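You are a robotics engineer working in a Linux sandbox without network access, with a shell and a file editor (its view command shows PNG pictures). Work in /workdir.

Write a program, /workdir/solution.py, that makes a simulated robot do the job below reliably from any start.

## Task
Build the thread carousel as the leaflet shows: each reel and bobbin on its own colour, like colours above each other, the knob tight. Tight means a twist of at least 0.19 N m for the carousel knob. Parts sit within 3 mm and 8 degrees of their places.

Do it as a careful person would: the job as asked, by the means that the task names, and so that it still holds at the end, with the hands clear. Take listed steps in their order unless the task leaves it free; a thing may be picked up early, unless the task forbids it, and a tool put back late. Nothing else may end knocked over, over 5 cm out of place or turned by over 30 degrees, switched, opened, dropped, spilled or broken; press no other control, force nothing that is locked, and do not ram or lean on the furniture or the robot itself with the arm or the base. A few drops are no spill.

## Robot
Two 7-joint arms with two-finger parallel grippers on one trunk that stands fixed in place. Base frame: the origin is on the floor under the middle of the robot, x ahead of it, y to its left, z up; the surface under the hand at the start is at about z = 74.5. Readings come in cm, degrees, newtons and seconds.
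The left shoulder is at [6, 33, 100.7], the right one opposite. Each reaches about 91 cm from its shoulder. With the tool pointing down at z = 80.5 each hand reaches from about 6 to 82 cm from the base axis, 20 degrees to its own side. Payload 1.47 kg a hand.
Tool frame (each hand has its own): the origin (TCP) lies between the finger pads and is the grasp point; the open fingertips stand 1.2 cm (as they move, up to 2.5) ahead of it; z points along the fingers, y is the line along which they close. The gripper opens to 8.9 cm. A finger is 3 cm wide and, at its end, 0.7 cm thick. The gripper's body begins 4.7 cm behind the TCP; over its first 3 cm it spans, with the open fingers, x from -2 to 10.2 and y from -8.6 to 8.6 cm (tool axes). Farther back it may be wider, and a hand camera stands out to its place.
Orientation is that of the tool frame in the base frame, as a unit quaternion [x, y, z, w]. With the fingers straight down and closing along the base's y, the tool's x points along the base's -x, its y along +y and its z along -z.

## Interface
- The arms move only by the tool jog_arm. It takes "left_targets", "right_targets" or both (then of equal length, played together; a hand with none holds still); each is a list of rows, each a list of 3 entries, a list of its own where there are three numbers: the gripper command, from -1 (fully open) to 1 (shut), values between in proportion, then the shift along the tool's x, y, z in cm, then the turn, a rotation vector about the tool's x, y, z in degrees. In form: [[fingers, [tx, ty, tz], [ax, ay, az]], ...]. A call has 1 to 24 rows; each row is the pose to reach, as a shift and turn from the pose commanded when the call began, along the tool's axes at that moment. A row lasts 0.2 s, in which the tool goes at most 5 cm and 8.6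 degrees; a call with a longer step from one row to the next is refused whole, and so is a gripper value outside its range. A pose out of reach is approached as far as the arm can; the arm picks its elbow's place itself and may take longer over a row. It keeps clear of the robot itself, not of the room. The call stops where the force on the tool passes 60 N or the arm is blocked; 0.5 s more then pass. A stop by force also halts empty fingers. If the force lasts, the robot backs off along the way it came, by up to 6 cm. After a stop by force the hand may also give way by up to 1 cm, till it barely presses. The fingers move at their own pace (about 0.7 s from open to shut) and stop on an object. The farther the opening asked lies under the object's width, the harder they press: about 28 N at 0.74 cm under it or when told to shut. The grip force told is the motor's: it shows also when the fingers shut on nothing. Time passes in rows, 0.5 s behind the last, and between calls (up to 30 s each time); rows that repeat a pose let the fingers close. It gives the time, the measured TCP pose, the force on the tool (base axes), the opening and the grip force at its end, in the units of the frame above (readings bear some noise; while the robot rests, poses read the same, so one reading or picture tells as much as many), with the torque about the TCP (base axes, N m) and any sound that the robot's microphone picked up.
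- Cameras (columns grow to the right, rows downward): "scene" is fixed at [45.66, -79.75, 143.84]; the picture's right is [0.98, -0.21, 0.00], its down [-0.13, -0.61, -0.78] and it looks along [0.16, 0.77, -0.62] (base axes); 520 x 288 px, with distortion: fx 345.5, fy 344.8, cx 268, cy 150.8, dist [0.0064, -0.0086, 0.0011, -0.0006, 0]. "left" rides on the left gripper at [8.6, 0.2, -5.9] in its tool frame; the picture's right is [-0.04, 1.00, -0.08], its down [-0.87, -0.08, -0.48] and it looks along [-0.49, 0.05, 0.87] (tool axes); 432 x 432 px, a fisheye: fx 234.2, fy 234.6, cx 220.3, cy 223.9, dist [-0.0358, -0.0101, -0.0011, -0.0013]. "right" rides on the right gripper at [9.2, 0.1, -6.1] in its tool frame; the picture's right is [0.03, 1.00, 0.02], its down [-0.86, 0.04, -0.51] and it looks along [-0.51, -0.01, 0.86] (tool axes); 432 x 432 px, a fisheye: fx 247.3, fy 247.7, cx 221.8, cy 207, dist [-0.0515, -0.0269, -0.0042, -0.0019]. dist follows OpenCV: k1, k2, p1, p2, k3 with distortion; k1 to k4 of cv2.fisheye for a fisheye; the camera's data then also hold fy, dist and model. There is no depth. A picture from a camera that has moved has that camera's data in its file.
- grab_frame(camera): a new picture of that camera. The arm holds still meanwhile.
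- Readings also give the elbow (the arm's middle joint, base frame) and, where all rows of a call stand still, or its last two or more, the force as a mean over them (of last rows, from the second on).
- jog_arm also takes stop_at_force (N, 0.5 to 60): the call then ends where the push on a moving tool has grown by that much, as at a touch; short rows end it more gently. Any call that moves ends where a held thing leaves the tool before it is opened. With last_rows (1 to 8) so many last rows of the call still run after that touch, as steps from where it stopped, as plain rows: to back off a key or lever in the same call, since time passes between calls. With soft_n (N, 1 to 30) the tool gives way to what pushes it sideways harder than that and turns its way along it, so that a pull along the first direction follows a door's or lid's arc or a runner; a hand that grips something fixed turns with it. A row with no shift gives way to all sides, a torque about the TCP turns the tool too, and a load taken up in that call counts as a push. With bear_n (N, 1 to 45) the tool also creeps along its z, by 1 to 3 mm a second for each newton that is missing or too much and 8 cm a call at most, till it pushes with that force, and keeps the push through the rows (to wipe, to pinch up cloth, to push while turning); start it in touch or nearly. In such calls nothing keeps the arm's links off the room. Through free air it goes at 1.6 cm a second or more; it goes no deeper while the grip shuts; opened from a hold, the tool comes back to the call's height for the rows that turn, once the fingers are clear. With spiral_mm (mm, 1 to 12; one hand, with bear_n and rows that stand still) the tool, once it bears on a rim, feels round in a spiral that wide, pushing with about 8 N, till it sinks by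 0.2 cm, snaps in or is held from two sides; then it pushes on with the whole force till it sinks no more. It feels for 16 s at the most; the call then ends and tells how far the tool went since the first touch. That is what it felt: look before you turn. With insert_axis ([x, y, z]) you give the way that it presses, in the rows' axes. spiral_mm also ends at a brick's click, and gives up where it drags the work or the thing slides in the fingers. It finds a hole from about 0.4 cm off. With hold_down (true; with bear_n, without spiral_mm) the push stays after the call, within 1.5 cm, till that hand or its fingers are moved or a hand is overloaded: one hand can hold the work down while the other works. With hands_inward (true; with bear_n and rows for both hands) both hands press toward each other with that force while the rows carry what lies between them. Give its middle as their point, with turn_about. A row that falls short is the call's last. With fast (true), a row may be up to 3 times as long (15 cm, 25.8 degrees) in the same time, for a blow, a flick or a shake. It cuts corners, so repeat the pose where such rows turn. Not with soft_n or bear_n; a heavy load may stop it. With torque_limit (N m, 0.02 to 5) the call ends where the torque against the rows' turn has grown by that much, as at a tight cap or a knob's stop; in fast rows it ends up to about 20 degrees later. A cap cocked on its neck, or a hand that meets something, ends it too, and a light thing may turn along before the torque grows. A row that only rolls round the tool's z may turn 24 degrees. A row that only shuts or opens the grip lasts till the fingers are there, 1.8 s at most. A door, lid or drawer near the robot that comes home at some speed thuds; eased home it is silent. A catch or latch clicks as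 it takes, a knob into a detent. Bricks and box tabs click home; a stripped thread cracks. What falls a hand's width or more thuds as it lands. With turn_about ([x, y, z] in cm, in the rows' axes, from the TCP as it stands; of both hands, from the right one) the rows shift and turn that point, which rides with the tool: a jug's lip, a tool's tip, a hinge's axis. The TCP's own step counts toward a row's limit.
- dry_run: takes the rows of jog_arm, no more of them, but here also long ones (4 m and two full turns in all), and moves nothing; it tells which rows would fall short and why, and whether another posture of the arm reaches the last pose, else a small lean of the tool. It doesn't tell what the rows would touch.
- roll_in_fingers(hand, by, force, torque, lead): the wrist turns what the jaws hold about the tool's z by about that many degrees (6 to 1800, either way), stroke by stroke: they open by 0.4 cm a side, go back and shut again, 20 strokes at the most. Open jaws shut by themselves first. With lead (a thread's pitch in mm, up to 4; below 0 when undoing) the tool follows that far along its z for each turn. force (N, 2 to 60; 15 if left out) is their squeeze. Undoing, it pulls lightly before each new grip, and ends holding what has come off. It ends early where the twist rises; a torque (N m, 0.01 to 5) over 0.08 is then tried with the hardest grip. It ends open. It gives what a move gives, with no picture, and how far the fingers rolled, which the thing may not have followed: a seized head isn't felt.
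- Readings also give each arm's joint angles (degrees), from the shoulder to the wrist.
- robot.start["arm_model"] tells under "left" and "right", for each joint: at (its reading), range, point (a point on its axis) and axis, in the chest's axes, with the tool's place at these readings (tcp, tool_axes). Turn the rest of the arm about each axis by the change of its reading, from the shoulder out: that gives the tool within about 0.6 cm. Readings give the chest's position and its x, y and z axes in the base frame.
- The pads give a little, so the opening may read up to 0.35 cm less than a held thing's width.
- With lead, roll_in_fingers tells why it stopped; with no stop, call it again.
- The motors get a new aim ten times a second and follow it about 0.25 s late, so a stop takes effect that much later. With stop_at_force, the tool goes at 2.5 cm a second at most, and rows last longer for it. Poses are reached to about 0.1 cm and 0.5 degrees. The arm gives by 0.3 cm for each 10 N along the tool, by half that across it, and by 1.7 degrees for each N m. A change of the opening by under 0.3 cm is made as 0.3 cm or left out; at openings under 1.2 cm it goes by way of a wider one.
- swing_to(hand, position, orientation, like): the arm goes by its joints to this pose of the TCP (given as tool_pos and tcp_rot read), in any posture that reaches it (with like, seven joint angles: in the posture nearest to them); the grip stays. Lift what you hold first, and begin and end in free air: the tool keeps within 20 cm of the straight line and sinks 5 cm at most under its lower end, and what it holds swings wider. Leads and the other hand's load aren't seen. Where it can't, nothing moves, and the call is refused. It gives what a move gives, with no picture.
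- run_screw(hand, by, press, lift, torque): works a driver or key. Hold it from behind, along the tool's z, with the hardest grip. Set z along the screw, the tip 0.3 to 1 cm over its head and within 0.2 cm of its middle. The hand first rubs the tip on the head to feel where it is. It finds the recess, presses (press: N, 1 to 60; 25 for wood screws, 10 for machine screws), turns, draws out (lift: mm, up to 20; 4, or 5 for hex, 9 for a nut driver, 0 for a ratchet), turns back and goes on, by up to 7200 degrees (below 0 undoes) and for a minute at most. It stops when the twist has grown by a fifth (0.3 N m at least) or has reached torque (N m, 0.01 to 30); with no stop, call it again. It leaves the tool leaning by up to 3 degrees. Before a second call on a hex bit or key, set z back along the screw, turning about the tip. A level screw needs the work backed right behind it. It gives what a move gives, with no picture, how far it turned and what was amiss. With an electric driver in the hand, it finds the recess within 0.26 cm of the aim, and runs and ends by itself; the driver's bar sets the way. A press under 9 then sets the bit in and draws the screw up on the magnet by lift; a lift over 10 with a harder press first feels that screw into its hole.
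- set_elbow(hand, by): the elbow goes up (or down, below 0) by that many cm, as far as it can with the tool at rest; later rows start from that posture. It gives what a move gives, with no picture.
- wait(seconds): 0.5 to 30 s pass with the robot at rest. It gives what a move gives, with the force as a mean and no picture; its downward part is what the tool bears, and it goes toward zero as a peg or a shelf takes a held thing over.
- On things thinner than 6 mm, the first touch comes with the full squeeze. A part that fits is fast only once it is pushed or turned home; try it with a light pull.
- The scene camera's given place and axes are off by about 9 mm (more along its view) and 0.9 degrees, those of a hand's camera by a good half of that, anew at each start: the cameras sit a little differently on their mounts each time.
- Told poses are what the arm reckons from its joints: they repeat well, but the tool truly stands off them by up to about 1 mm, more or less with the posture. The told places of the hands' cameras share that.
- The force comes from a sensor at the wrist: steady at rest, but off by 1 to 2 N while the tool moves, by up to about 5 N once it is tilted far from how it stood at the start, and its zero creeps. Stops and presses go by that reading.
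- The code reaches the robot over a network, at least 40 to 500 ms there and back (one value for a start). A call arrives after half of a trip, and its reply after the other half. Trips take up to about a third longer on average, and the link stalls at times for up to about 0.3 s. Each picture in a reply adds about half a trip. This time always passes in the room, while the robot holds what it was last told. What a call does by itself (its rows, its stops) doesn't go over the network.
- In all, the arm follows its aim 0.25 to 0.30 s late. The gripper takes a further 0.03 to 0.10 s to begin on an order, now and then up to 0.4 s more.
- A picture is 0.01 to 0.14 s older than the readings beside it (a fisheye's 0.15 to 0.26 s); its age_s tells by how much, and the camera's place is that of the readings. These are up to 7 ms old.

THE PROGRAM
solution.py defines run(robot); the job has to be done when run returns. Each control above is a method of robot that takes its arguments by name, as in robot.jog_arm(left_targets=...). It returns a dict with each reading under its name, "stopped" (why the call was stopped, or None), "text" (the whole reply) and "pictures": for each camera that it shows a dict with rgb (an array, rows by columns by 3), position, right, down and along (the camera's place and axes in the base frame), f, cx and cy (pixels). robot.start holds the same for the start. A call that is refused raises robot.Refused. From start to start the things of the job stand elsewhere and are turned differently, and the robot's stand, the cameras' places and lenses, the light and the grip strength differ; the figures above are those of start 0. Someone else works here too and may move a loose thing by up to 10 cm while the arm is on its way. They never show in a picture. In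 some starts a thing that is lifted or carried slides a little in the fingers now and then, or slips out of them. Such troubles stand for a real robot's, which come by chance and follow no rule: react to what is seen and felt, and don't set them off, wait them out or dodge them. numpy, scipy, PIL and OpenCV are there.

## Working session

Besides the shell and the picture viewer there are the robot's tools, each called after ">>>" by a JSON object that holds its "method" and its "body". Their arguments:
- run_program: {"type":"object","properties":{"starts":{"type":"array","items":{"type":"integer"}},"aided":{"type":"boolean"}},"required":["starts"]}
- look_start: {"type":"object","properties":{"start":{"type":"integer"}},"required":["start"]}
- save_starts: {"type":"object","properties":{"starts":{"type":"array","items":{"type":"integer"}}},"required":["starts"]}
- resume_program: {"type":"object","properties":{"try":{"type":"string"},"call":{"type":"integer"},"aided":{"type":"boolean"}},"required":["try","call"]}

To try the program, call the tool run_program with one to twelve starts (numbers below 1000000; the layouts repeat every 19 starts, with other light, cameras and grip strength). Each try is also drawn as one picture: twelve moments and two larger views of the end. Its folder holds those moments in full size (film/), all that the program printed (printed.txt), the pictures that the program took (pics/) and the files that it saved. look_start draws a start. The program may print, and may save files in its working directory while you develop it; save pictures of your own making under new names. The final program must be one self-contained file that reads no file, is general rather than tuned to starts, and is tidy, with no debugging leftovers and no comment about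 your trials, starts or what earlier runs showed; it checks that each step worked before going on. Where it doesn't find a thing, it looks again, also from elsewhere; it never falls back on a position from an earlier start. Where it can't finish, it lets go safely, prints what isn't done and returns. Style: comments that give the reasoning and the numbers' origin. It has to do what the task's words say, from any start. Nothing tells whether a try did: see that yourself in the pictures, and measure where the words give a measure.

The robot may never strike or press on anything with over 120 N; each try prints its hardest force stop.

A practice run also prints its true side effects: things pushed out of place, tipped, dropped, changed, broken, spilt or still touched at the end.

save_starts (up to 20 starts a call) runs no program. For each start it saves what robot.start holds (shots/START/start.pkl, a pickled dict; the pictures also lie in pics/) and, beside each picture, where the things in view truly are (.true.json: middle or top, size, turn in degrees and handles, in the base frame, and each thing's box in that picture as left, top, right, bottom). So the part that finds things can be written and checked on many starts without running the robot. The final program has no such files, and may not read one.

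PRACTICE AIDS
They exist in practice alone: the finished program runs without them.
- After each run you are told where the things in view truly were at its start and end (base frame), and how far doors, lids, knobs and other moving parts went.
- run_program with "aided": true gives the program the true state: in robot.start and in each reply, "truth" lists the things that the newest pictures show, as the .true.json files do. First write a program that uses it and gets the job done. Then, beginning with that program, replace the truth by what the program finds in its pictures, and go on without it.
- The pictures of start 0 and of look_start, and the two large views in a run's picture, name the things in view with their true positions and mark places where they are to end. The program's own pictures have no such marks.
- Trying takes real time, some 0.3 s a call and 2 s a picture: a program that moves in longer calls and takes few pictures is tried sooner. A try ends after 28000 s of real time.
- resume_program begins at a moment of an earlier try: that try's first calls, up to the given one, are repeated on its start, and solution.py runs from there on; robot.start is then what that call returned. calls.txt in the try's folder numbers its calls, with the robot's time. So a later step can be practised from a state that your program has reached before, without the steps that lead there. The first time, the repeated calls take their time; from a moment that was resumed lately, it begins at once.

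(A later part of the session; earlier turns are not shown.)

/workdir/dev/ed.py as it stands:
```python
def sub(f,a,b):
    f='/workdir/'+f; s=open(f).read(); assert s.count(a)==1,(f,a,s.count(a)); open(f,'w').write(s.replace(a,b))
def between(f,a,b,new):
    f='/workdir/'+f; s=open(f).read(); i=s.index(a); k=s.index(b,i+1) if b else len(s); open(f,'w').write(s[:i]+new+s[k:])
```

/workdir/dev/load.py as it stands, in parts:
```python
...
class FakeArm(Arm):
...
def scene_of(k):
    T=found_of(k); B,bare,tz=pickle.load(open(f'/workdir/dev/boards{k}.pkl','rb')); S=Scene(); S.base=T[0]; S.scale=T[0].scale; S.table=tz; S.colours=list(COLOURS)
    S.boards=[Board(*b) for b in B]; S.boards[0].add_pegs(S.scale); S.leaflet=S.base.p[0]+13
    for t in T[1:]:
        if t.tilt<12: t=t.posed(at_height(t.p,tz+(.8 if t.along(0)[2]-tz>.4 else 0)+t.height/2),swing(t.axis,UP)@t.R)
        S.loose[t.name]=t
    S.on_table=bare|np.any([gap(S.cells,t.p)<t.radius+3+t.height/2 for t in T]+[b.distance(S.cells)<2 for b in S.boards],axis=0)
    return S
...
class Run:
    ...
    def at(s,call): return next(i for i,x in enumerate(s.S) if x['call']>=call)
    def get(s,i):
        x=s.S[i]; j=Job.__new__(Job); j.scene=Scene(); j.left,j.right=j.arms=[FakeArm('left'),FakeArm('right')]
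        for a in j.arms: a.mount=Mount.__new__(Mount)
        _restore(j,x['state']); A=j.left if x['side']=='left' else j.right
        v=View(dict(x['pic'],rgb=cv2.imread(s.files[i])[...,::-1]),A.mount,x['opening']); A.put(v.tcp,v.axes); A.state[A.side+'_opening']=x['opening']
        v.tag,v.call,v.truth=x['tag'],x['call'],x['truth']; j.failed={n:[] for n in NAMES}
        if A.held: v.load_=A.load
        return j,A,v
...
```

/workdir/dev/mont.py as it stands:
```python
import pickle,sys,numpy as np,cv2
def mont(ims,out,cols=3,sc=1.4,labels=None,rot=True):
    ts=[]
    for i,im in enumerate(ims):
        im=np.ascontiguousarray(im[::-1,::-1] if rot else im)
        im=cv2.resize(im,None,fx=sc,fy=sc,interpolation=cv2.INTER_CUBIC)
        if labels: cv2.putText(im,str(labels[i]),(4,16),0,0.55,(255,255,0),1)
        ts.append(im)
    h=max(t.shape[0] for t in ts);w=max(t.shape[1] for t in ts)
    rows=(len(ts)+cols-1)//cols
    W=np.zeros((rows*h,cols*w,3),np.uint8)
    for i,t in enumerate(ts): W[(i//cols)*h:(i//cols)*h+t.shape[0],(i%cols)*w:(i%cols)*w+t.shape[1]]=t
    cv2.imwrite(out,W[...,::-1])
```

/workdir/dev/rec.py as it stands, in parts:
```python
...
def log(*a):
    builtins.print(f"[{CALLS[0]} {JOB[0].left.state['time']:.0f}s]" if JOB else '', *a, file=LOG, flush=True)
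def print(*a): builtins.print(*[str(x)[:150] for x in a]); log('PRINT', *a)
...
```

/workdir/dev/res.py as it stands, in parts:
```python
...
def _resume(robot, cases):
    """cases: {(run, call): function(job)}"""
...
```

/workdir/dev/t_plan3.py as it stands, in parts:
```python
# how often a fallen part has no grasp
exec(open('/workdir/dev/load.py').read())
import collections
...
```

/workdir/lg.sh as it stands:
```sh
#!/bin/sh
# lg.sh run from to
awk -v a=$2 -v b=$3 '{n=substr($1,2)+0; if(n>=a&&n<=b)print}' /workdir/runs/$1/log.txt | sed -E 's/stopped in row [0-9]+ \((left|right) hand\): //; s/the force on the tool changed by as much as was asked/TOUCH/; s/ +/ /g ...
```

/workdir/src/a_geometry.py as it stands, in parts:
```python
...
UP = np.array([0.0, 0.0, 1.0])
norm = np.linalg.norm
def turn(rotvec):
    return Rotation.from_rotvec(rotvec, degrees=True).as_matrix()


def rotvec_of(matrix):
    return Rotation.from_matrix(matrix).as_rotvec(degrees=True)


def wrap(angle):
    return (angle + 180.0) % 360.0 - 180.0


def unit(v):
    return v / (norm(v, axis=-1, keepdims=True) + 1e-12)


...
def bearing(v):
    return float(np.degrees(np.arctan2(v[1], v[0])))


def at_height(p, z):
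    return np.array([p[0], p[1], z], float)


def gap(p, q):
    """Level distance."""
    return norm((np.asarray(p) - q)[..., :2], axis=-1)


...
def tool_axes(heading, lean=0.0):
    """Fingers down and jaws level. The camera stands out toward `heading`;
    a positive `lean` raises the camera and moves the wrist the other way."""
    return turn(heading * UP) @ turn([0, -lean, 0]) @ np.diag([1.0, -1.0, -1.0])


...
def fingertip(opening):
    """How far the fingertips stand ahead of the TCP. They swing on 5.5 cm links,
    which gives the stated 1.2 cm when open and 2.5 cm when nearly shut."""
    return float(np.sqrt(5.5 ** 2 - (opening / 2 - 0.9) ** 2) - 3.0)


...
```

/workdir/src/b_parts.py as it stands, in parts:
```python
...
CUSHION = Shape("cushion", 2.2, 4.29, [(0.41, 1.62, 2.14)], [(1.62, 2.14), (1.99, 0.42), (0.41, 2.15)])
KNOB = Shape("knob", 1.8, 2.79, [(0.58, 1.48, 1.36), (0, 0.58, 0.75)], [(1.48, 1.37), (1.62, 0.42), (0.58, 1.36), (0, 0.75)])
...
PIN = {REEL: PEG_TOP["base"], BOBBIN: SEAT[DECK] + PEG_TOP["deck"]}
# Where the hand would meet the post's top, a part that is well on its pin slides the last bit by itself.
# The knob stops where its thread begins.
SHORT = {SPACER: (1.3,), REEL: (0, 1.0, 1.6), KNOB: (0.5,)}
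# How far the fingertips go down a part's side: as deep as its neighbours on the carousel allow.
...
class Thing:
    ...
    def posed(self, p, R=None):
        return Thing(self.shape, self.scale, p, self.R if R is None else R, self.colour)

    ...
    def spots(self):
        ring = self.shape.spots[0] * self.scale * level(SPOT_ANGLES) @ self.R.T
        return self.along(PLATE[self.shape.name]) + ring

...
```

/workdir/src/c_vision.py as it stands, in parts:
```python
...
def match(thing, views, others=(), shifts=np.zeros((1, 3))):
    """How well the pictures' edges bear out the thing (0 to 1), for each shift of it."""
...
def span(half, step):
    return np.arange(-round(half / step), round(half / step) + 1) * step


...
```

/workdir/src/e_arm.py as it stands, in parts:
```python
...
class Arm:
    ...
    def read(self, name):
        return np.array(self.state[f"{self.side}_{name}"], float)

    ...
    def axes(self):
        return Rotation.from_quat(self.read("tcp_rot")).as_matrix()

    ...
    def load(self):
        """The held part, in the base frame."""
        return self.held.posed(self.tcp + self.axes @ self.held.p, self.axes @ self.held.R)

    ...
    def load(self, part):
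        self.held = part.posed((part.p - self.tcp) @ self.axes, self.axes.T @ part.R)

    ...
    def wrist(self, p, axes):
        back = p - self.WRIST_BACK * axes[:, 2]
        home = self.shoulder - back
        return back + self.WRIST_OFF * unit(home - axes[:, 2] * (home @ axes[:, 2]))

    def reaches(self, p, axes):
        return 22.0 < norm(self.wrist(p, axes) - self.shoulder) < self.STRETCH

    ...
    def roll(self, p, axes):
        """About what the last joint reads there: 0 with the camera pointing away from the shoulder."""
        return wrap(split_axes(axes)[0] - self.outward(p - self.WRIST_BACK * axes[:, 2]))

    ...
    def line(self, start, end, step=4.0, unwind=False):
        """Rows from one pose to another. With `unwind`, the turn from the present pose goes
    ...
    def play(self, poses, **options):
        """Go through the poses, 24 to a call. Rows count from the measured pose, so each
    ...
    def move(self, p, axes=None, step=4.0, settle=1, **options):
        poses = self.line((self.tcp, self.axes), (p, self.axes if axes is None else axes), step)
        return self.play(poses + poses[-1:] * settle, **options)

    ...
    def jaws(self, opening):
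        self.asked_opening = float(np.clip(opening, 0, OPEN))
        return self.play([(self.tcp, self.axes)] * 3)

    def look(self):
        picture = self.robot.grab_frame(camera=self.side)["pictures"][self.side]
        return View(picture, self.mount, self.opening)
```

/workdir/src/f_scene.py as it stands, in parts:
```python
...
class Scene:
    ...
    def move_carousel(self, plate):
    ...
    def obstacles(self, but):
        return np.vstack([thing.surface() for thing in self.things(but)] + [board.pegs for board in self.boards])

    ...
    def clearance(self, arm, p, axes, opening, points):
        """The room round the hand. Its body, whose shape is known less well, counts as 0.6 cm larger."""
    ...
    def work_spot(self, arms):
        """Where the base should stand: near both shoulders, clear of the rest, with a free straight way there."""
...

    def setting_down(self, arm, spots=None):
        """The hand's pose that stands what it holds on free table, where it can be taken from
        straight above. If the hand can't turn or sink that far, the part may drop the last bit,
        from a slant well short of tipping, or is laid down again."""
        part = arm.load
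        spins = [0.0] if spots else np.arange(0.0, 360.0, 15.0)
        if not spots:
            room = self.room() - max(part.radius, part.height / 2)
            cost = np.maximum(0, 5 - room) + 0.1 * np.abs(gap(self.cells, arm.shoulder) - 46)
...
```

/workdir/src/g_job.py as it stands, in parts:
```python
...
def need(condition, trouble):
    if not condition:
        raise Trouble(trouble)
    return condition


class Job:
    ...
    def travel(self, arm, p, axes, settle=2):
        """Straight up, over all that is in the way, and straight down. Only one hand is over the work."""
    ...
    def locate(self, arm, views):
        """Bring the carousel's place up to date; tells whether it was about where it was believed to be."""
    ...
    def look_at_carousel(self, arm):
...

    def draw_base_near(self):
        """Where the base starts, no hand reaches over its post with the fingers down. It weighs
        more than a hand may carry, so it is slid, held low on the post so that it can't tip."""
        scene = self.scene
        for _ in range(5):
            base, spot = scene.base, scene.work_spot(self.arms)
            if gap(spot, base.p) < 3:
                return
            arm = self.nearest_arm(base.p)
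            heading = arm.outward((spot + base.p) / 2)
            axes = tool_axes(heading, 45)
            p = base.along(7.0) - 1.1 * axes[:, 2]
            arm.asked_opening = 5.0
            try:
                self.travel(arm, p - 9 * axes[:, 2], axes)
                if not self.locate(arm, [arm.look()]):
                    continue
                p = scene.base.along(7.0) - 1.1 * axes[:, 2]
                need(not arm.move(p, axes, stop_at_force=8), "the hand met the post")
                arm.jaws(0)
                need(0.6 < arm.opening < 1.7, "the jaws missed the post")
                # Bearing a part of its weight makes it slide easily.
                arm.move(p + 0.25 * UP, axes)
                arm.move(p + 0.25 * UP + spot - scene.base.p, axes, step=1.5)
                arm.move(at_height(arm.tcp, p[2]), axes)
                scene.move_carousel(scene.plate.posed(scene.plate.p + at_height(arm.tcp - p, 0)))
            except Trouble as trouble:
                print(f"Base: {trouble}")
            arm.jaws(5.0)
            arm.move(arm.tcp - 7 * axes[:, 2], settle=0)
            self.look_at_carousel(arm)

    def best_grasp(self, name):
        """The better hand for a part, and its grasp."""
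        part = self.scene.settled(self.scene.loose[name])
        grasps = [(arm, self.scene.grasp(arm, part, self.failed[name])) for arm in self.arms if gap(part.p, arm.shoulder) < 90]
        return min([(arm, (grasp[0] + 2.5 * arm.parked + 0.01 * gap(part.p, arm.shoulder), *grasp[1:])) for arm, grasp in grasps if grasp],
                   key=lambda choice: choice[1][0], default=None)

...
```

```bash
cd /workdir && grep -n -E "draw_base|track base" runs/023_start53/log.txt | head -14 | sed -E 's/ +/ /g' | cut -c1-200; grep -n -i -E "60 N|passed|overload|force on the tool pass" runs/023_start52/log.txt | head | cut -c1-300; cat runs/023_start52/printed.txt | head -20; python sm.py 023_start48 023_start49 023_start50 023_start51 023_start52 023_start53 023_start54
```

```text
82:[63 149s] l draw_base_near.travel [59.8 8.56 89.44] h-31 l45 w4.99 F [1. 0. 0.5] Tz -0.08 J-3,17,26,135,-4,-15,-8 
83:[64 149s] look 30 draw_base_near<run
84:[64 149s] track base 1 sc 0.95 moved [0.03 0.01 0. ] 0.0 at [65.95 4.83 82.8 ] tilt 0.0
85:[65 154s] l draw_base_near.move [65.34 5.23 83.01] h-31 l45 w4.99 F [0.8 0. 0.4] Tz -0.09 J11,34,15,120,1,-18,-12 
86:[66 156s] l draw_base_near.jaws [65.34 5.25 82.99] h-31 l45 w1.36 F [1.7 1.5 0.5] Tz -0.12 J11,34,15,120,1,-18,-12 
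87:[67 157s] l draw_base_near.move [65.19 5.22 82.99] h-31 l45 w1.36 F [ 1.3 0.6 -4.9] Tz -0.07 J11,34,15,120,1,-18,-12 
88:[68 161s] l draw_base_near.move [46.43 0.95 83.09] h-31 l45 w1.36 F [ 0.9 -0.4 -13.8] Tz -0.05 J37,18,11,148,26,-33,-13 
89:[69 162s] l draw_base_near.move [46.48 0.92 83.13] h-31 l45 w1.36 F [ 1.2 -0.4 -12.4] Tz -0.04 J36,19,11,148,25,-34,-13 
90:[70 165s] l draw_base_near.jaws [46.63 0.77 83.14] h-31 l45 w4.99 F [ 0.9 -0.2 0.4] Tz -0.07 J36,19,11,148,25,-34,-13 
91:[71 166s] l draw_base_near.move [42.11 3.55 88.48] h-31 l46 w4.99 F [ 1. -0.1 1. ] Tz -0.08 J38,1,13,159,32,-27,-15 
94:[73 169s] track base 1 sc 0.98 moved [ 0.1 -0.19 0. ] 2.1 at [47.25 0.33 82.8 ] tilt 0.0
107:[80 187s] track base 1 sc 0.97 moved [0.01 0.03 0. ] -0.1 at [47.25 0.35 82.8 ] tilt 0.0
111:[82 189s] track base 2 sc 0.97 moved [-0. -0.02 0. ] 0.0 at [47.25 0.34 82.8 ] tilt 0.0
119:[89 210s] track base 1 sc 0.90 moved [ 0.01 -0.02 0. ] -0.0 at [47.26 0.32 82.8 ] tilt 0.0
577:[363 786s]    r push_home.lower [45.72 -3.19 89.48] h-105 l5 w4.12 F [-0.2 -0.2 -0.1] Tz 0.02 J7,14,33,113,-12,59,151 stops so far: 1, the hardest at 60 N | stopped in row 22 (right hand): the force on the tool passed its limit at 60 N (the readings are from after the stop)
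578:[364 788s]    r let_go.jaws [45.7  -3.22 89.53] h-105 l5 w4.96 F [ 0.  -0.2  0.1] Tz 0.02 J7,14,33,113,-12,59,151 stops so far: 1, the hardest at 60 N
579:[365 789s]    r let_go.move [45.71 -3.22 93.56] h-105 l5 w4.96 F [ 0.1 -0.3  0. ] Tz 0.01 J7,11,33,110,-10,65,149 stops so far: 1, the hardest at 60 N
584:[367 795s]    r pick.travel [ 56.2  -32.85  83.31] h-105 l0 w4.56 F [-0.2 -0.1 -0.1] Tz 0.02 J-15,17,16,120,-6,44,109 stops so far: 1, the hardest at 60 N
587:[369 799s]    r pick.lower [ 56.22 -32.76  78.21] h-105 l0 w4.56 F [ 0.1 -0.3  0. ] Tz 0.02 J-15,23,16,121,-10,37,113 stops so far: 1, the hardest at 60 N
591:[371 801s]    r pick.jaws [ 56.22 -32.76  78.23] h-105 l0 w2.71 F [ 0.  -0.1  0.3] Tz 0.02 J-15,23,16,121,-10,37,113 stops so far: 1, the hardest at 60 N
592:[372 805s]    r insert.travel [45.57 -3.34 97.54] h-105 l0 w2.71 F [-0.1 -0.2 -0.5] Tz 0.02 J7,5,31,110,-3,66,144 stops so far: 1, the hardest at 60 N
596:[374 807s]    r insert.move [45.65 -3.32 93.62] h-105 l0 w2.71 F [-0.1 -0.2 -0.4] Tz 0.02 J8,8,30,114,-5,59,146 stops so far: 1, the hardest at 60 N
600:[376 808s]    r insert.move [45.65 -3.44 92.93] h-105 l0 w2.71 F [-0.2 -0.1 -0.1] Tz 0.03 J8,8,30,115,-5,58,145 stops so far: 1, the hardest at 60 N
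601:[377 811s]    r push_home.lower [45.68 -3.2  91.8 ] h-105 l0 w2.71 F [0.2 0.9 0.6] Tz 0.04 J8,9,30,116,-5,57,146 stops so far: 1, the hardest at 60 N | stopped in row 10 (right hand): the force on the tool changed by as much as was asked
The green bobbin: it is no longer there
The carousel is built.
real 1771 cpu 108
023_start48 885s: 38 swing | 77 swing | 322 soft dish | 338 soft cushion | 339 spiral cushion [-0.13,-0.03,-3.16] | 345 swing | 360 soft knob | 368!The carousel is built.
023_start49 1009s: 74 swing | 104 soft blue reel | 210 weak base is_s 0.3 | 231!The yellow bobbin: it slipped out | 332 down dish | 383!The carousel is built.
023_start50 1086s: 58 swing | 89 soft spacer | 91 spiral spacer [-0.44,0.21,0.0] | 158 down green reel | 182 down black reel | 206 down yellow reel | 220 soft yellow reel | 240 weak base is_s 0.26 | 244 weak green bobbin pick 0.06 | 244!The green bobbin: it is no longer there | 401!The carousel is built.
023_start51 1065s: 75 swing | 185 down black reel | 217 weak base is_s 0.36 | 344 soft cushion | 345 spiral cushion [-0.21,-0.11,-3.08] | 363 soft knob | 367 spiral knob [-0.08,-0.05,-0.48] | 376!The carousel is built.
023_start52 986s: 181 down blue reel | 214 weak base is_s 0.39 | 233 weak green bobbin pick 0.1 | 233!The green bobbin: it is no longer there | 321 down orange bobbin | 386!The carousel is built.
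023_start53 991s: 134 weak purple reel pick 0.03 | 134!The purple reel: it is no longer there | 216 weak base is_s 0.4 | 247 swing | 363 soft knob | 372!The carousel is built.
023_start54 931s: 44 swing | 75 swing | 91 soft spacer | 188 down red reel | 334 soft dish | 336 spiral dish [-0.02,0.0,-2.26] | 373!The carousel is built.
```

```bash
cd /workdir && ls runs | tr '\n' ' '; echo; ./lg.sh 023_start52 350 366; grep -c "" runs/01[6-9]*/log.txt | head -5; grep -h -E "draw_base|slide" runs/01[6-9]_start*/log.txt | head -8 | sed -E 's/ +/ /g' | cut -c1-200
```

```text
002_start0 003_start0 004_start0 005_start0 006_start0 007_start0 008_start0 009_start0 009_start1 009_start10 009_start11 009_start2 009_start3 009_start4 009_start5 009_start6 009_start7 009_start8 009_start9 010_start12 010_start13 010_start14 010_start15 010_start16 010_start17 010_start18 011_start0 012_start13 012_start2 012_start4 012_start6 013_start13 013_start2 013_start6 013_start8 014_start20 014_start22 014_start24 014_start26 015_start28 015_start29 015_start30 015_start31 017_start28 018_start28 019_start31 020_start29 021_start30 022_start30 023_start48 023_start49 023_start50 023_start51 023_start52 023_start53 023_start54 023_start55 
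[350] r let_go.jaws [45.66 -3.2 88.35] h-37 l0 w5.88 F [0. -0.2 0.2] Tz 0.02 
[351] r let_go.move [45.66 -3.16 92.37] h-37 l0 w5.88 F [-0.1 -0.5 -0.2] Tz 0.02 
[352] look 128 is_seated<fit_part
[352] track deck 1 sc 0.52 moved [0.01 -0.02 0.] -0.0 at [45.63 -3.26 84.57] tilt 0.0
[352] track dish 1 sc 0.55 moved [0.03 0.02 0.] 0.0 at [45.66 -3.24 86.32] tilt 0.0
[352] PART cushion
[353] r pick.travel [34.71 -31.09 83.36] h-105 l5 w6.17 F [-0.1 -0.4 -0.1] 
[354] look 129 pick<fit_part
[354] track cushion 1 sc 0.54 moved [-0.09 -0.01 0.] -0.0 at [34.64 -31.1 75.45] tilt 0.0
[355] r pick.lower [34.63 -31.07 77.67] h-105 l5 w6.17 F [0. -0.3 0.2] Tz 0.03 
[356] look 130 pick<fit_part
[356] track cushion 1 sc 0.63 moved [0.04 0.08 0.] 0.0 at [34.68 -31.02 75.45] tilt 0.0
[356] track cushion 2 sc 0.57 moved [0.03 0.05 0.] 0.0 at [34.67 -31.05 75.45] tilt 0.0
[357] r pick.jaws [34.64 -31.07 77.7] h-105 l5 w4.2 F [0.1 -0.3 0.8] Tz 0.02 
[358] r insert.travel [45.66 -3.34 97.7] h-105 l5 w4.2 F [0.1 -0.5 -0.2] Tz 0.02 
[359] look 131 insert<fit_part
[359] load sc 0.73 [-0.25 0.06 2.24] at [45.62 -3.28 95.45] tilt 0.0
[359] track deck 1 sc 0.81 moved [-0.02 0.05 0.] 0.0 at [45.61 -3.21 84.57] tilt 0.0
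[360] r insert.move [45.68 -3.29 93.93] h-105 l5 w4.2 F [0.1 -0.1 0.] Tz 0.02 
[361] look 132 insert<fit_part
[361] load sc 0.63 [-0.24 0.06 2.24] at [45.63 -3.24 91.68] tilt 0.0
[361] track deck 2 sc 0.83 moved [0. 0. 0.] 0.0 at [45.62 -3.21 84.58] tilt 0.0
[362] r insert.move [45.66 -3.18 93.2] h-105 l5 w4.2 F [-0.1 -0.4 -0.2] Tz 0.02 
[363] r push_home.lower [45.72 -3.19 89.48] h-105 l5 w4.12 F [-0.2 -0.2 -0.1] Tz 0.02 stops so far: 1, the hardest at 60 N | the force on the tool passed its limit at 60 N (the readings are from after the stop)
[364] r let_go.jaws [45.7 -3.22 89.53] h-105 l5 w4.96 F [0. -0.2 0.1] Tz 0.02 stops so far: 1, the hardest at 60 N
[365] r let_go.move [45.71 -3.22 93.56] h-105 l5 w4.96 F [0.1 -0.3 0.] stops so far: 1, the hardest at 60 N
[366] look 133 is_seated<fit_part
[366] track deck 1 sc 0.81 moved [0.01 -0.02 0.] -1.6 at [45.63 -3.22 84.58] tilt 0.0
[366] track cushion 1 sc 0.51 moved [0. -0.14 -0.] -0.0 at [45.63 -3.37 87.34] tilt 0.0
[366] PART knob
runs/017_start28/log.txt:0
runs/018_start28/log.txt:5
runs/019_start31/log.txt:56
```

```bash
cd /workdir && cat dev/res.py dev/r1.py mk.sh; sed -n 60,75p runs/023_start55/calls.txt | cut -c1-200; for k in 48 49 50 51 52 54; do grep -E "draw_base_near.(jaws|move)" runs/023_start$k/log.txt | sed -n 2,5p | sed -E 's/ +/ /g; s/ J[-0-9,]+//' | cut -c1-150; done
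```

```text
import re as _re
def _resume(robot, cases):
    """cases: {(run, call): function(job)}"""
    for (name, call), f in cases.items():
        t = float(open(f'/workdir/runs/{name}/calls.txt').read().split('\n')[call - 1].split()[1])
        if abs(t - robot.start['time']) < 3:
            robot.start['pictures'] = {s: robot.grab_frame(camera=s)['pictures'][s] for s in ('left', 'right')}
            job = Job(robot); CALLS[0] = call
            st = pickle.load(open(f'/workdir/runs/{name}/states.pkl', 'rb'))
            _restore(job, st[call] if call in st else [s for s in pickle.load(open(f'/workdir/runs/{name}/shots.pkl', 'rb')) if s['call'] <= call][-1]['state'])
            try: f(job)
            except Trouble as e: print('Stopped', e)
            for arm in job.arms:
                if not arm.parked: job.park(arm)
            print([title(n) for n in NAMES if n not in job.scene.fitted], job.tight)
            return
    print('no case', robot.start['time'])

def resumed(robot):
    def c28(job):
        arm = job.left; job.right.parked = True
        job.untangle(arm); print(arm.read('joint angles'))
    def c29(job):
        job.last_seen[(BOBBIN, 'black')] = np.array([50.6, 5.7, 75.6]); STEPS[4:] = []; job.build()
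    def c30(job):
        job.last_seen[(KNOB, None)] = np.array([47.63, -14.27, 86.23]); job.scene.loose.pop((REEL, 'purple'), None); STEPS[:6] = []; job.build()
    def c31(job):
        STEPS[2:] = []; job.build()
    _resume(robot, {('015_start28', 60): c28, ('015_start29', 593): c29, ('015_start30', 545): c30, ('015_start31', 337): c31})
#!/bin/sh
cd /workdir; cat src/[a-z]_*.py dev/rec.py "$@" > solution.py; python -m pyflakes solution.py 2>/dev/null | grep -v redefinition; python -m py_compile solution.py
60 129.5 s grab_frame
61 132.3 s jog_arm
62 132.5 s grab_frame
63 135.3 s jog_arm
64 135.5 s grab_frame
65 146.8 s jog_arm
66 147.0 s grab_frame
67 151.6 s jog_arm
68 153.3 s jog_arm
69 154.5 s jog_arm
70 156.0 s jog_arm
71 157.2 s jog_arm
72 158.9 s jog_arm
73 160.0 s jog_arm
74 162.3 s jog_arm
75 162.5 s grab_frame
[68 148s] l draw_base_near.jaws [56.44 -0.72 82.57] h-38 l45 w1.2 F [-0.7 -1.1 0.1] Tz 0.14 
[69 150s] l draw_base_near.move [56.45 -0.72 82.57] h-37 l45 w1.2 F [-0.6 -1.5 -5.4] Tz 0.25 
[70 152s] l draw_base_near.move [43.98 -1.49 82.62] h-38 l45 w0.97 F [ 0.2 -0.1 -17. ] Tz 0.04 
[71 153s] l draw_base_near.move [44. -1.44 82.57] h-38 l45 w0.97 F [ 0.1 -0.1 -16.6] Tz 0.04 
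[67 153s] l draw_base_near.jaws [59.07 6.2 83.24] h-32 l45 w1.36 F [-0.1 -0.1 0.6] Tz 0.09 
[68 154s] l draw_base_near.move [59.08 6.19 83.24] h-32 l45 w1.36 F [ 0.7 -1. -6.9] Tz 0.01 
[69 158s] l draw_base_near.move [46.41 0.9 83.37] h-32 l45 w1.36 F [ 0.3 -0.2 -15.6] Tz 0.0 
[70 159s] l draw_base_near.move [46.41 0.96 83.29] h-32 l45 w1.36 F [ 0.3 0. -15.5] Tz 0.01 
[68 170s] l draw_base_near.jaws [64.47 -5.71 83.14] h-36 l45 w1.37 F [-0.4 0.3 0.1] Tz 0.18 
[69 171s] l draw_base_near.move [64.48 -5.71 83.14] h-36 l45 w1.37 F [ 1.1 -1.2 -3.3] Tz 0.27 
[70 175s] l draw_base_near.move [45.89 -0.43 83.12] h-37 l44 w1.0 F [ 0.5 -0.4 -13.8] Tz 0.05 
[71 176s] l draw_base_near.move [45.91 -0.4 83.12] h-37 l45 w1.0 F [ -0.7 0. -13.5] Tz 0.03 
[66 162s] l draw_base_near.jaws [54.71 -1.16 81.98] h-38 l45 w1.35 F [-0.9 -1.4 -0.6] Tz 0.01 
[67 163s] l draw_base_near.move [54.72 -1.18 81.99] h-38 l44 w1.35 F [-1.1 -1.8 -8.6] Tz -0.07 
[68 166s] l draw_base_near.move [44.51 -1.98 82.64] h-38 l45 w1.05 F [ 3.4 -0.5 -12.1] Tz 0.91 
[69 167s] l draw_base_near.move [44.5 -2.03 82.74] h-39 l46 w0.97 F [-0.7 2.9 0.4] Tz -0.04 
[66 143s] l draw_base_near.jaws [57.45 -6.94 82.11] h-40 l45 w1.32 F [-1.6 1. 0.5] Tz -0.03 
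[67 144s] l draw_base_near.move [57.45 -6.94 82.1 ] h-40 l45 w1.32 F [ 0.1 -0.9 -5.7] Tz 0.06 
[68 147s] l draw_base_near.move [44.39 -2. 82.21] h-40 l45 w1.32 F [ -0.4 -0.4 -12.1] Tz -0.04 
[69 148s] l draw_base_near.move [44.44 -2.02 82.26] h-40 l45 w1.32 F [-0.8 -0.1 -9.7] Tz -0.03 
[68 146s] l draw_base_near.jaws [57.41 0.24 81.54] h-35 l45 w0.95 F [-0.1 -0.5 -0.8] Tz -0.14 
[69 147s] l draw_base_near.move [57.41 0.24 81.54] h-36 l45 w0.95 F [ 1.2 -2.8 -4.2] Tz -0.15 
[70 149s] l draw_base_near.move [46.45 0.5 81.66] h-35 l45 w0.92 F [ -0.1 -0.2 -13.6] Tz 0.04 
[71 150s] l draw_base_near.move [46.43 0.47 81.49] h-35 l45 w0.92 F [ 0.2 0. -13.6] Tz 0.01 
```

```bash
cd /workdir && cat > dev/r2.py <<'E'

def resumed(robot):
    def c55(job):
        arm = job.left; job.right.parked = True; arm.asked_opening = 0
        scene = job.scene; spot = scene.work_spot(job.arms); d = unit(spot - scene.base.p); p = arm.tcp + 0.25 * UP; axes = arm.axes
        print(spot, d)
        for k in range(1, 13):
            s = arm.move(p + 0.5 * k * d, axes, step=0.5)
            print(k, arm.tcp, arm.opening, arm.read('ft_force'), arm.read('torque'), s)
            if k % 3 == 0: robot.grab_frame(camera='scene'); arm.look()
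            if s: break
        arm.jaws(5); arm.move(arm.tcp - 7 * axes[:, 2])
    _resume(robot, {('023_start55', 69): c55})
E
./mk.sh dev/res.py dev/r2.py
```

```text
(no output)
```

>>> {"method": "resume_program", "body": {"try": "023_start55", "call": 69}}

```text
start 55: the program ran to its end; ended at 174 s after 16 calls; force stops 0; side effects: none; picture: runs/024_start55/film.png
truly, at the start (base frame, cm): carousel base middle [73.4, -9.3, 83.1], turned 102.0 degrees; red cotton reel middle [58.6, 26.6, 77.7], turned 0.0 degrees; red machine bobbin middle [71.6, 12.1, 76.8], turned 7.0 degrees; orange cotton reel middle [76.4, 29.7, 78.5], turned 76.0 degrees; orange machine bobbin middle [66.8, 15.8, 76.8], turned -66.0 degrees; yellow cotton reel middle [86.5, 17.5, 77.7], turned -111.0 degrees; yellow machine bobbin middle [72.2, 26.7, 76.8], turned 156.0 degrees; green cotton reel middle [75.7, 15.5, 78.5], turned 5.0 degrees; green machine bobbin middle [64.3, 21.4, 76.8], turned 173.0 degrees; blue cotton reel middle [58.2, 14.8, 77.7], turned 13.0 degrees; blue machine bobbin middle [64.5, 29.1, 76.8], turned 83.0 degrees; purple cotton reel middle [75.8, 23.7, 78.5], turned 140.0 degrees; purple machine bobbin middle [67.8, 32.0, 76.8], turned 83.0 degrees; black cotton reel middle [83.7, 25.3, 78.5], turned 85.0 degrees; black machine bobbin middle [70.7, 22.3, 76.8], turned -77.0 degrees; wooden spacer middle [85.7, 8.6, 79.3], turned 50.0 degrees
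truly, at the end (base frame, cm): carousel base middle [72.4, -9.3, 83.1], turned 99.0 degrees; red cotton reel middle [58.6, 26.6, 77.7], turned 0.0 degrees; red machine bobbin middle [71.6, 12.1, 76.8], turned 7.0 degrees; orange cotton reel middle [76.4, 29.7, 78.5], turned 76.0 degrees; orange machine bobbin middle [66.8, 15.8, 76.8], turned -66.0 degrees; yellow cotton reel middle [86.5, 17.5, 77.7], turned -111.0 degrees; yellow machine bobbin middle [72.2, 26.7, 76.8], turned 156.0 degrees; green cotton reel middle [75.7, 15.5, 78.5], turned 5.0 degrees; green machine bobbin middle [64.3, 21.4, 76.8], turned 173.0 degrees; blue cotton reel middle [58.2, 14.8, 77.7], turned 13.0 degrees; blue machine bobbin middle [64.5, 29.1, 76.8], turned 83.0 degrees; purple cotton reel middle [75.8, 23.7, 78.5], turned 140.0 degrees; purple machine bobbin middle [67.8, 32.0, 76.8], turned 83.0 degrees; black cotton reel middle [83.7, 25.3, 78.5], turned 85.0 degrees; black machine bobbin middle [70.7, 22.3, 76.8], turned -77.0 degrees; wooden spacer middle [85.7, 8.6, 79.3], turned 50.0 degrees
[47.5   0.   83.06] [-0.94  0.34  0.  ]
1 [72.48 -8.83 83.39] 1.4 [12.7 -4.8 -4.5] [-0.15 -0.19 -0.01] None
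2 [71.7  -8.43 83.45] 1.4 [12.1 -4.1 -6.2] [-0.01 -0.22 -0.06] None
3 [71.06 -8.71 83.51] 1.4 [ 9.5 -6.5 -5.8] [-0.03 -0.11 -0.07] None
4 [70.68 -8.53 83.8 ] 1.4 [ 9.9 -9.2 -5.1] [-0.15 -0.03 -0.03] None
5 [70.55 -8.08 84.  ] 1.4 [ 12.4 -10.   -3.1] [-0.17 -0.13 -0.05] None
6 [70.02 -7.74 83.93] 1.4 [14.1 -9.3  0.1] [-0.12 -0.09 -0.03] None
7 [68.93 -7.3  83.32] 0.0 [ 0.2  0.2 -0.2] [-0.04  0.01 -0.05] stopped in row 3 (left hand): the held thing left the tool; the commanded pose is now the measured one
['spacer', 'red reel', 'orange reel', 'yellow reel', 'green reel', 'blue reel', 'purple reel', 'black reel', 'deck', 'red bobbin', 'orange bobbin', 'y False
real 24 cpu 0
```

```bash
cd /workdir && cat > dev/t1.py <<'E'
exec(open('/workdir/dev/load.py').read())
import re
for k in range(48,56):
    R=Run(f'023_start{k}'); L=open(R.dir+'/log.txt').read().split('\n')
    for l in L:
        m=re.match(r'\[(\d+) .*draw_base_near.jaws .* h(-?\d+) l\d+ w([\d.]+)',l)
        if m and float(m[3])<2:
            c=int(m[1]); j,A,v=R.get(R.at(c-2)); s=j.scene
            red=bearing(s.base.spots()[s.colours.index('red')]-s.base.p)
            print(k,c,[x[:3] for x in s.colours],f'red {red:.0f} delta {(int(m[2])-red+45)%90-45:.0f} w {float(m[3])/s.scale:.2f}')
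E
python dev/t1.py
```

```text
48 68 ['pur', 'bla', 'ora', 'red', 'yel', 'blu', 'gre'] red 119 delta 23 w 1.19
49 67 ['blu', 'ora', 'pur', 'bla', 'red', 'gre', 'yel'] red 102 delta -44 w 1.36
50 68 ['yel', 'pur', 'red', 'blu', 'bla', 'ora', 'gre'] red 19 delta 35 w 1.32
51 66 ['pur', 'red', 'bla', 'ora', 'gre', 'yel', 'blu'] red -102 delta -26 w 1.35
52 66 ['yel', 'red', 'ora', 'pur', 'bla', 'blu', 'gre'] red -101 delta -29 w 1.33
53 66 ['gre', 'blu', 'bla', 'ora', 'red', 'yel', 'pur'] red 67 delta -8 w 1.38
54 68 ['pur', 'red', 'bla', 'ora', 'gre', 'yel', 'blu'] red -50 delta 15 w 0.98
55 68 ['yel', 'gre', 'blu', 'pur', 'bla', 'red', 'ora'] red 12 delta 43 w 1.38
55 79 ['yel', 'gre', 'blu', 'pur', 'bla', 'red', 'ora'] red -1 delta -34 w 1.34
55 90 ['yel', 'gre', 'blu', 'pur', 'bla', 'red', 'ora'] red -40 delta 3 w 1.01
```

```bash
cd /workdir && cat src/a_geometry.py | sed -n 1,200p; cat dev/ed.py; python - <<'E'
import pickle
s=pickle.load(open('/workdir/shots/1000/start.pkl','rb'))
print([j['range'] for j in s['arm_model']['left']['joints']] if 'joints' in s['arm_model']['left'] else s['arm_model']['left'])
E
```

```text
"""Builds the thread carousel: spacer, seven reels, deck, seven bobbins, dish, cushion and knob.

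All parts are round, so each is found by fitting its circles to the edges in the hand cameras'
pictures. Each camera is first calibrated on the base. The base is then slid to where both hands
reach it, and every part is looked at before it is taken, in the jaws, and on its seat.
What has been moved or has fallen is looked for again; what lies on its side is stood up first.
"""

from contextlib import suppress
from itertools import product

import numpy as np
import cv2
from scipy.optimize import least_squares, linear_sum_assignment
from scipy.spatial.transform import Rotation

# ---------------------------------------------------------------------------
# Geometry. Lengths are in cm, angles in degrees, all in the base frame.
# ---------------------------------------------------------------------------

UP = np.array([0.0, 0.0, 1.0])
norm = np.linalg.norm


def turn(rotvec):
    return Rotation.from_rotvec(rotvec, degrees=True).as_matrix()


def rotvec_of(matrix):
    return Rotation.from_matrix(matrix).as_rotvec(degrees=True)


def wrap(angle):
    return (angle + 180.0) % 360.0 - 180.0


def unit(v):
    return v / (norm(v, axis=-1, keepdims=True) + 1e-12)


def level(angle):
    """Level unit vector(s) at the given bearing(s)."""
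    a = np.radians(angle)
    return np.stack([np.cos(a), np.sin(a), 0.0 * a], axis=-1)


def bearing(v):
    return float(np.degrees(np.arctan2(v[1], v[0])))


def at_height(p, z):
    return np.array([p[0], p[1], z], float)


def gap(p, q):
    """Level distance."""
    return norm((np.asarray(p) - q)[..., :2], axis=-1)


def swing(a, b):
    """The shortest turn that takes the unit vector a to b."""
    axis = np.cross(a, b)
    return turn(unit(axis) * np.degrees(np.arctan2(norm(axis), a @ b)))


def tool_axes(heading, lean=0.0):
    """Fingers down and jaws level. The camera stands out toward `heading`;
    a positive `lean` raises the camera and moves the wrist the other way."""
    return turn(heading * UP) @ turn([0, -lean, 0]) @ np.diag([1.0, -1.0, -1.0])


def split_axes(axes):
    """A tool orientation as its heading and the tilt (a level rotation vector) on top of it."""
    tilt = swing(-UP, axes[:, 2])
    return bearing((tilt.T @ axes)[:, 0]), rotvec_of(tilt)


# ---------------------------------------------------------------------------
# The hand's shape, from the robot's description and one hand's pictures of the other
# ---------------------------------------------------------------------------

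OPEN = 8.9


def fingertip(opening):
    """How far the fingertips stand ahead of the TCP. They swing on 5.5 cm links,
    which gives the stated 1.2 cm when open and 2.5 cm when nearly shut."""
    return float(np.sqrt(5.5 ** 2 - (opening / 2 - 0.9) ** 2) - 3.0)


def hand_boxes(opening):
    """The hand as boxes [low corner, high corner] in the tool frame."""
    tip, half = fingertip(opening), opening / 2
    boxes = []
    for thick, back, front in ((0.8, tip - 1.7, tip),              # fingertips
                               (1.3, tip - 4.0, tip - 1.7),        # fingers
                               (4.6, -7.0, tip - 4.0)):            # links
        boxes.append([[-1.6, half, back], [1.6, half + thick, front]])
        boxes.append([[-1.6, -half - thick, back], [1.6, -half, front]])
    boxes += [[[-2.6, -5.4, -8.0], [3.6, 5.4, -4.7]],              # palm
              [[-3.6, -5.4, -20.0], [3.9, 5.4, -8.0]],             # body
              [[-5.8, -1.8, -12.0], [-3.0, 1.8, -8.2]],            # box on its back
              [[3.6, -2.5, -13.0], [11.8, 2.5, -5.8]]]             # camera and its strut
    return np.array(boxes)


def box_distance(points, boxes):
    """Distance of each point (rows) from each box (columns); below 0 inside."""
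    out = np.maximum(boxes[:, 0] - points[:, None], points[:, None] - boxes[:, 1])
    return norm(np.maximum(out, 0), axis=2) + np.minimum(out.max(axis=2), 0)


def box_corners(boxes):
    picks = np.array([[i, j, k] for i in (0, 1) for j in (0, 1) for k in (0, 1)])
    return np.stack([boxes[:, picks[:, axis], axis] for axis in range(3)], axis=-1)


def sub(f,a,b):
    f='/workdir/'+f; s=open(f).read(); assert s.count(a)==1,(f,a,s.count(a)); open(f,'w').write(s.replace(a,b))
def between(f,a,b,new):
    f='/workdir/'+f; s=open(f).read(); i=s.index(a); k=s.index(b,i+1) if b else len(s); open(f,'w').write(s[:i]+new+s[k:])
{'at': [-39.18, -14.98, -5.96, 111.37, -1.56, 83.69, 135.3], 'range': [[-175.0, 175.0], [-116.0, 118.0], [-175.0, 175.0], [-3.0, 181.0], [-175.0, 175.0], [-95.0, 178.0], [-175.0, 175.0]], 'point': [[6.0, 33.0, 0.0], [6.0, 33.0, 0.0], [0.13, 28.22, 28.3], [3.7, 31.82, 29.65], [28.33, 56.55, 33.5], [28.33, 56.55, 33.5], [33.71, 61.89, 23.78]], 'axis': [[0.0, 0.0, -1.0], [-0.6318, 0.7752, 0.0], [0.2004, 0.1633, -0.966], [-0.7061, 0.7076, -0.0268], [-0.7055, -0.6997, 0.1126], [-0.7041, 0.7101, 0.0002], [0.002, 0.0017, 1.0]], 'slides': [False, False, False, False, False, False, False], 'tcp': [33.68, 61.86, 8.8], 'tool_axes': [[-1.0, -0.0011, 0.002], [-0.0011, 1.0, -0.0017], [-0.002, -0.0017, -1.0]]}
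```

```bash
cd /workdir && python - <<'E'
exec(open('dev/ed.py').read())
sub('src/f_scene.py','''    def setting_down(self, arm, spots=None):''','''    def towing(self, arm, spot):
        """The cost and the poses for a hand to tow the base to a spot by its foremost peg,
        which swings to the very front over the first 3 cm."""
        base, way = self.base, unit(spot - self.base.p)
        peg = max(base.spots() - base.p, key=lambda peg: peg @ way)
        spin = turn(wrap(bearing(way) - bearing(peg)) * UP)
        points, plans = self.obstacles(base.name), []
        for aside in span(45, 15):
            # At this lean the camera clears the post. The fingers' lower corner goes 0.5 cm past the peg's foot.
            axes = tool_axes(bearing(-peg) + aside, 45)
            grip = peg + 0.3 * UP - axes @ [-1.85, 0, fingertip(0.6) - 0.35]
            poses = [(base.p + grip, axes)] + [(p + spin @ grip, spin @ axes) for p in np.linspace(base.p + 3 * way, spot, 6)]
            room = min(self.clearance(arm, *pose, 2.5, points) if arm.reaches(*pose) else -9 for pose in poses)
            plans.append((25 * max(0.0, 0.7 - room) ** 2 + max(abs(arm.roll(*pose)) for pose in poses) / 50, poses))
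        return min(plans, key=lambda plan: plan[0])

    def setting_down(self, arm, spots=None):''')
between('src/g_job.py','    def draw_base_near','    def best_grasp','''    def draw_base_near(self):
        """Where the base starts, no hand reaches over its post with the fingers down. It may weigh more
        than a hand can carry, and a pull on the post would tip it, so it is towed low, by a peg."""
        scene = self.scene
        for _ in range(6):
            base, spot = scene.base, scene.work_spot(self.arms)
            if gap(spot, base.p) < 3:
                return
            arm = min(self.arms, key=lambda arm: scene.towing(arm, spot)[0] + 0.5 * arm.parked)
            poses = scene.towing(arm, spot)[1]
            p, axes = poses[0]
            arm.asked_opening = 2.5
            self.travel(arm, p - 8 * axes[:, 2], axes)
            try:
                if not self.locate(arm, [arm.look()]):
                    continue
                need(not arm.move(p + scene.base.p - base.p, axes, stop_at_force=5), "the hand met it")
                arm.jaws(0)
                need(0.25 < arm.opening < 1.0, "the jaws missed the peg")
                poses[0] = arm.tcp, arm.axes
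                stopped = arm.play([row for one, two in zip(poses, poses[1:]) for row in arm.line(one, two, 1.0)])
                spin = turn(rotvec_of(arm.axes @ axes.T) * UP)
                scene.move_carousel(base.posed(at_height(arm.tcp + spin @ (base.p - p), base.p[2]), spin @ base.R))
                need(not stopped, stopped)
            except Trouble as trouble:
                print(f"The base: {trouble}")
            arm.jaws(2.5)
            arm.move(arm.tcp - 5 * arm.axes[:, 2], settle=0)
            self.look_at_carousel(arm)

''')
sub('src/b_parts.py','REEL: (0, 1.0, 1.6), KNOB','REEL: (0, 1.0, 1.6), CUSHION: (0.3,), KNOB')
sub('src/b_parts.py',"# Where the hand would meet the post's top, a part that is well on its pin slides the last bit by itself.","# Where the hand would meet the post's top or the dish's rim, a part slides the last bit by itself.")
sub('src/a_geometry.py','The base is then slid to','The base is then towed to')
E
cat > dev/t1.py <<'E'
exec(open('/workdir/dev/load.py').read())
def go(name,S,arms):
    spot=S.work_spot(arms); out=f'{name} base {S.base.p[:2]} -> {spot[:2]}'
    for A in arms:
        worst=(0,)
        for yaw in range(0,52,13):
            b=S.base; S.base=b.posed(b.p,turn(yaw*UP)@b.R); c,P=S.towing(A,spot); S.base=b
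            worst=max(worst,(c,round(A.roll(*P[0])),round(A.roll(*P[-1])),round(norm(A.wrist(*P[0])-A.shoulder)),round(norm(A.wrist(*P[-1])-A.shoulder))))
        out+=f' | {A.side} {worst[0]:.2f} {worst[1:]}'
    print(out)
for k in range(19): go(k,scene_of(k),[FakeArm('left'),FakeArm('right')])
for k in range(48,56):
    R=Run(f'023_start{k}'); i=next(i for i,x in enumerate(R.S) if 'draw_base' in x['tag']); j,A,v=R.get(i); go(k,j.scene,j.arms)
E
python dev/t1.py
```

```text
0 base [71.18 -4.55] -> [45.  -2.5] | left 0.73 (-36, 19, 49, 27) | right 0.55 (22, -28, 44, 25)
1 base [58.11 -0.84] -> [47.5  0. ] | left 0.51 (-26, 12, 35, 27) | right 0.54 (19, -27, 34, 28)
2 base [73.3  -7.86] -> [44.  -3.5] | left 0.60 (-30, 15, 52, 27) | right 0.70 (30, -35, 45, 24)
3 base [66.81 -7.5 ] -> [46.5 -1. ] | left 0.53 (-27, 15, 46, 27) | right 0.59 (29, -25, 40, 28)
4 base [65.31 -0.82] -> [47.5  0. ] | left 0.55 (-28, 15, 41, 27) | right 0.51 (25, -24, 40, 28)
5 base [59.18  3.66] -> [47.   0.5] | left 0.60 (30, 20, 37, 28) | right 0.40 (-20, 4, 39, 26)
6 base [61.36 -7.79] -> [45.5 -2. ] | left 0.62 (-31, 14, 42, 26) | right 0.77 (-39, -29, 39, 27)
7 base [65.5  -4.62] -> [43.5 -4. ] | left 0.53 (-19, 27, 44, 28) | right 0.69 (35, -23, 40, 23)
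8 base [62.13 11.44] -> [45.   2.5] | left 0.95 (47, 41, 39, 27) | right 0.52 (22, -26, 45, 26)
9 base [ 66.52 -14.09] -> [41.  -6.5] | left 0.63 (-21, 31, 49, 27) | right 1.38 (-6, -69, 36, 24)
10 base [57.02 -1.26] -> [44.5 -2. ] | left 0.64 (32, 9, 38, 27) | right 0.77 (39, -16, 34, 24)
11 base [59.77  5.73] -> [47.   0.5] | left 0.68 (34, 32, 37, 29) | right 0.47 (23, -6, 39, 26)
12 base [64.99 -6.13] -> [46.5 -1. ] | left 0.39 (-18, 19, 43, 26) | right 0.70 (35, -22, 39, 27)
13 base [55.38 -1.7 ] -> [45.  -2.5] | left 0.60 (30, 10, 37, 28) | right 0.68 (34, -12, 32, 24)
14 base [58.01 -7.49] -> [45.  -2.5] | left 0.39 (-19, 14, 39, 26) | right 0.66 (-33, -31, 35, 26)
15 base [65.97  4.79] -> [47.   0.5] | left 0.79 (-19, 39, 39, 29) | right 0.45 (15, -23, 43, 27)
16 base [57.98 -0.23] -> [47.5  0. ] | left 0.59 (-29, 17, 35, 28) | right 0.44 (-22, 2, 37, 28)
17 base [73.36 -9.3 ] -> [47.  -0.5] | left 0.59 (-29, 13, 53, 26) | right 0.62 (31, -27, 45, 28)
18 base [ 66.02 -13.  ] -> [45.5 -2. ] | left 0.47 (-19, 23, 49, 27) | right 0.82 (-3, -41, 38, 28)
48 base [57.07 -1.23] -> [44.5 -2. ] | left 0.63 (-25, 32, 35, 27) | right 0.39 (-20, 9, 36, 24)
49 base [59.76  5.76] -> [47.   0.5] | left 0.69 (34, 32, 37, 29) | right 0.47 (24, -6, 39, 26)
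50 base [65.05 -6.18] -> [46.5 -1. ] | left 0.39 (-18, 19, 43, 26) | right 0.70 (35, -22, 39, 27)
51 base [55.38 -1.74] -> [45.  -2.5] | left 0.60 (30, 10, 37, 28) | right 0.68 (34, -13, 32, 24)
52 base [57.99 -7.44] -> [45.  -2.5] | left 0.38 (-19, 14, 39, 26) | right 0.66 (-33, -31, 35, 26)
53 base [65.92  4.82] -> [47.   0.5] | left 0.79 (-39, 18, 40, 28) | right 0.45 (15, -22, 43, 27)
54 base [58.08 -0.16] -> [47.5  0. ] | left 0.59 (-30, 18, 35, 28) | right 0.44 (-22, 3, 37, 28)
55 base [73.29 -9.33] -> [47.  -0.5] | left 0.59 (-29, 13, 53, 26) | right 0.62 (31, -27, 45, 28)
```

```bash
cd /workdir && cat > dev/r2.py <<'E'

def resumed(robot):
    def c(job): job.draw_base_near()
    def cr(job):
        t = Scene.towing
        Scene.towing = lambda s, arm, spot: (t(s, arm, spot)[0] + 5 * (arm.side == 'left'), t(s, arm, spot)[1])
        job.draw_base_near()
    _resume(robot, {('023_start55', 66): c, ('023_start52', 64): cr})
E
./mk.sh dev/res.py dev/r2.py; sed -n 64p runs/023_start52/calls.txt
```

```text
64 136.9 s grab_frame
```

>>> {"method": "resume_program", "body": {"try": "023_start55", "call": 66}}

```text
start 55: the program ran to its end; ended at 257 s after 57 calls; force stops 0; side effects: none; picture: runs/025_start55/film.png
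truly, at the start (base frame, cm): carousel base middle [73.4, -9.3, 83.1], turned 102.0 degrees; red cotton reel middle [58.6, 26.6, 77.7], turned 0.0 degrees; red machine bobbin middle [71.6, 12.1, 76.8], turned 7.0 degrees; orange cotton reel middle [76.4, 29.7, 78.5], turned 76.0 degrees; orange machine bobbin middle [66.8, 15.8, 76.8], turned -66.0 degrees; yellow cotton reel middle [86.5, 17.5, 77.7], turned -111.0 degrees; yellow machine bobbin middle [72.2, 26.7, 76.8], turned 156.0 degrees; green cotton reel middle [75.7, 15.5, 78.5], turned 5.0 degrees; green machine bobbin middle [64.3, 21.4, 76.8], turned 173.0 degrees; blue cotton reel middle [58.2, 14.8, 77.7], turned 13.0 degrees; blue machine bobbin middle [64.5, 29.1, 76.8], turned 83.0 degrees; purple cotton reel middle [75.8, 23.7, 78.5], turned 140.0 degrees; purple machine bobbin middle [67.8, 32.0, 76.8], turned 83.0 degrees; black cotton reel middle [83.7, 25.3, 78.5], turned 85.0 degrees; black machine bobbin middle [70.7, 22.3, 76.8], turned -77.0 degrees; wooden spacer middle [85.7, 8.6, 79.3], turned 50.0 degrees
truly, at the end (base frame, cm): carousel base middle [69.8, -7.9, 83.1], turned 98.0 degrees; red cotton reel middle [58.6, 26.6, 77.7], turned 0.0 degrees; red machine bobbin middle [71.6, 12.1, 76.8], turned 7.0 degrees; orange cotton reel middle [76.4, 29.7, 78.5], turned 76.0 degrees; orange machine bobbin middle [66.8, 15.8, 76.8], turned -66.0 degrees; yellow cotton reel middle [86.5, 17.5, 77.7], turned -111.0 degrees; yellow machine bobbin middle [72.2, 26.7, 76.8], turned 156.0 degrees; green cotton reel middle [75.7, 15.5, 78.5], turned 5.0 degrees; green machine bobbin middle [64.3, 21.4, 76.8], turned 173.0 degrees; blue cotton reel middle [58.2, 14.8, 77.7], turned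 13.0 degrees; blue machine bobbin middle [64.5, 29.1, 76.8], turned 83.0 degrees; purple cotton reel middle [75.8, 23.7, 78.5], turned 140.0 degrees; purple machine bobbin middle [67.8, 32.0, 76.8], turned 83.0 degrees; black cotton reel middle [83.7, 25.3, 78.5], turned 85.0 degrees; black machine bobbin middle [70.7, 22.3, 76.8], turned -77.0 degrees; wooden spacer middle [85.7, 8.6, 79.3], turned 50.0 degrees
The base: stopped in row 8 (left hand): the held thing left the tool; the commanded pose is now the measured one
The base: stopped in row 8 (left hand): the held thing left the tool; the commanded pose is now the measured one
The base: stopped in row 7 (left hand): the held thing left the tool; the commanded pose is now the measured one
The base: stopped in row 8 (left hand): the held thing left the tool; the commanded pose is now the measured one
The base: stopped in row 8 (left hand): the held thing left the tool; the commanded pose is now the measured one
The base: stopped in row 7 (left hand): the held thing left the tool; the commanded pose is now the measured one
['spacer', 'red reel', 'orange reel', 'yellow reel', 'green reel', 'blue reel', 'purple reel', 'black reel', 'deck', 'red bobbin', 'orange bobbin', 'y False
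real 98 cpu 5
```

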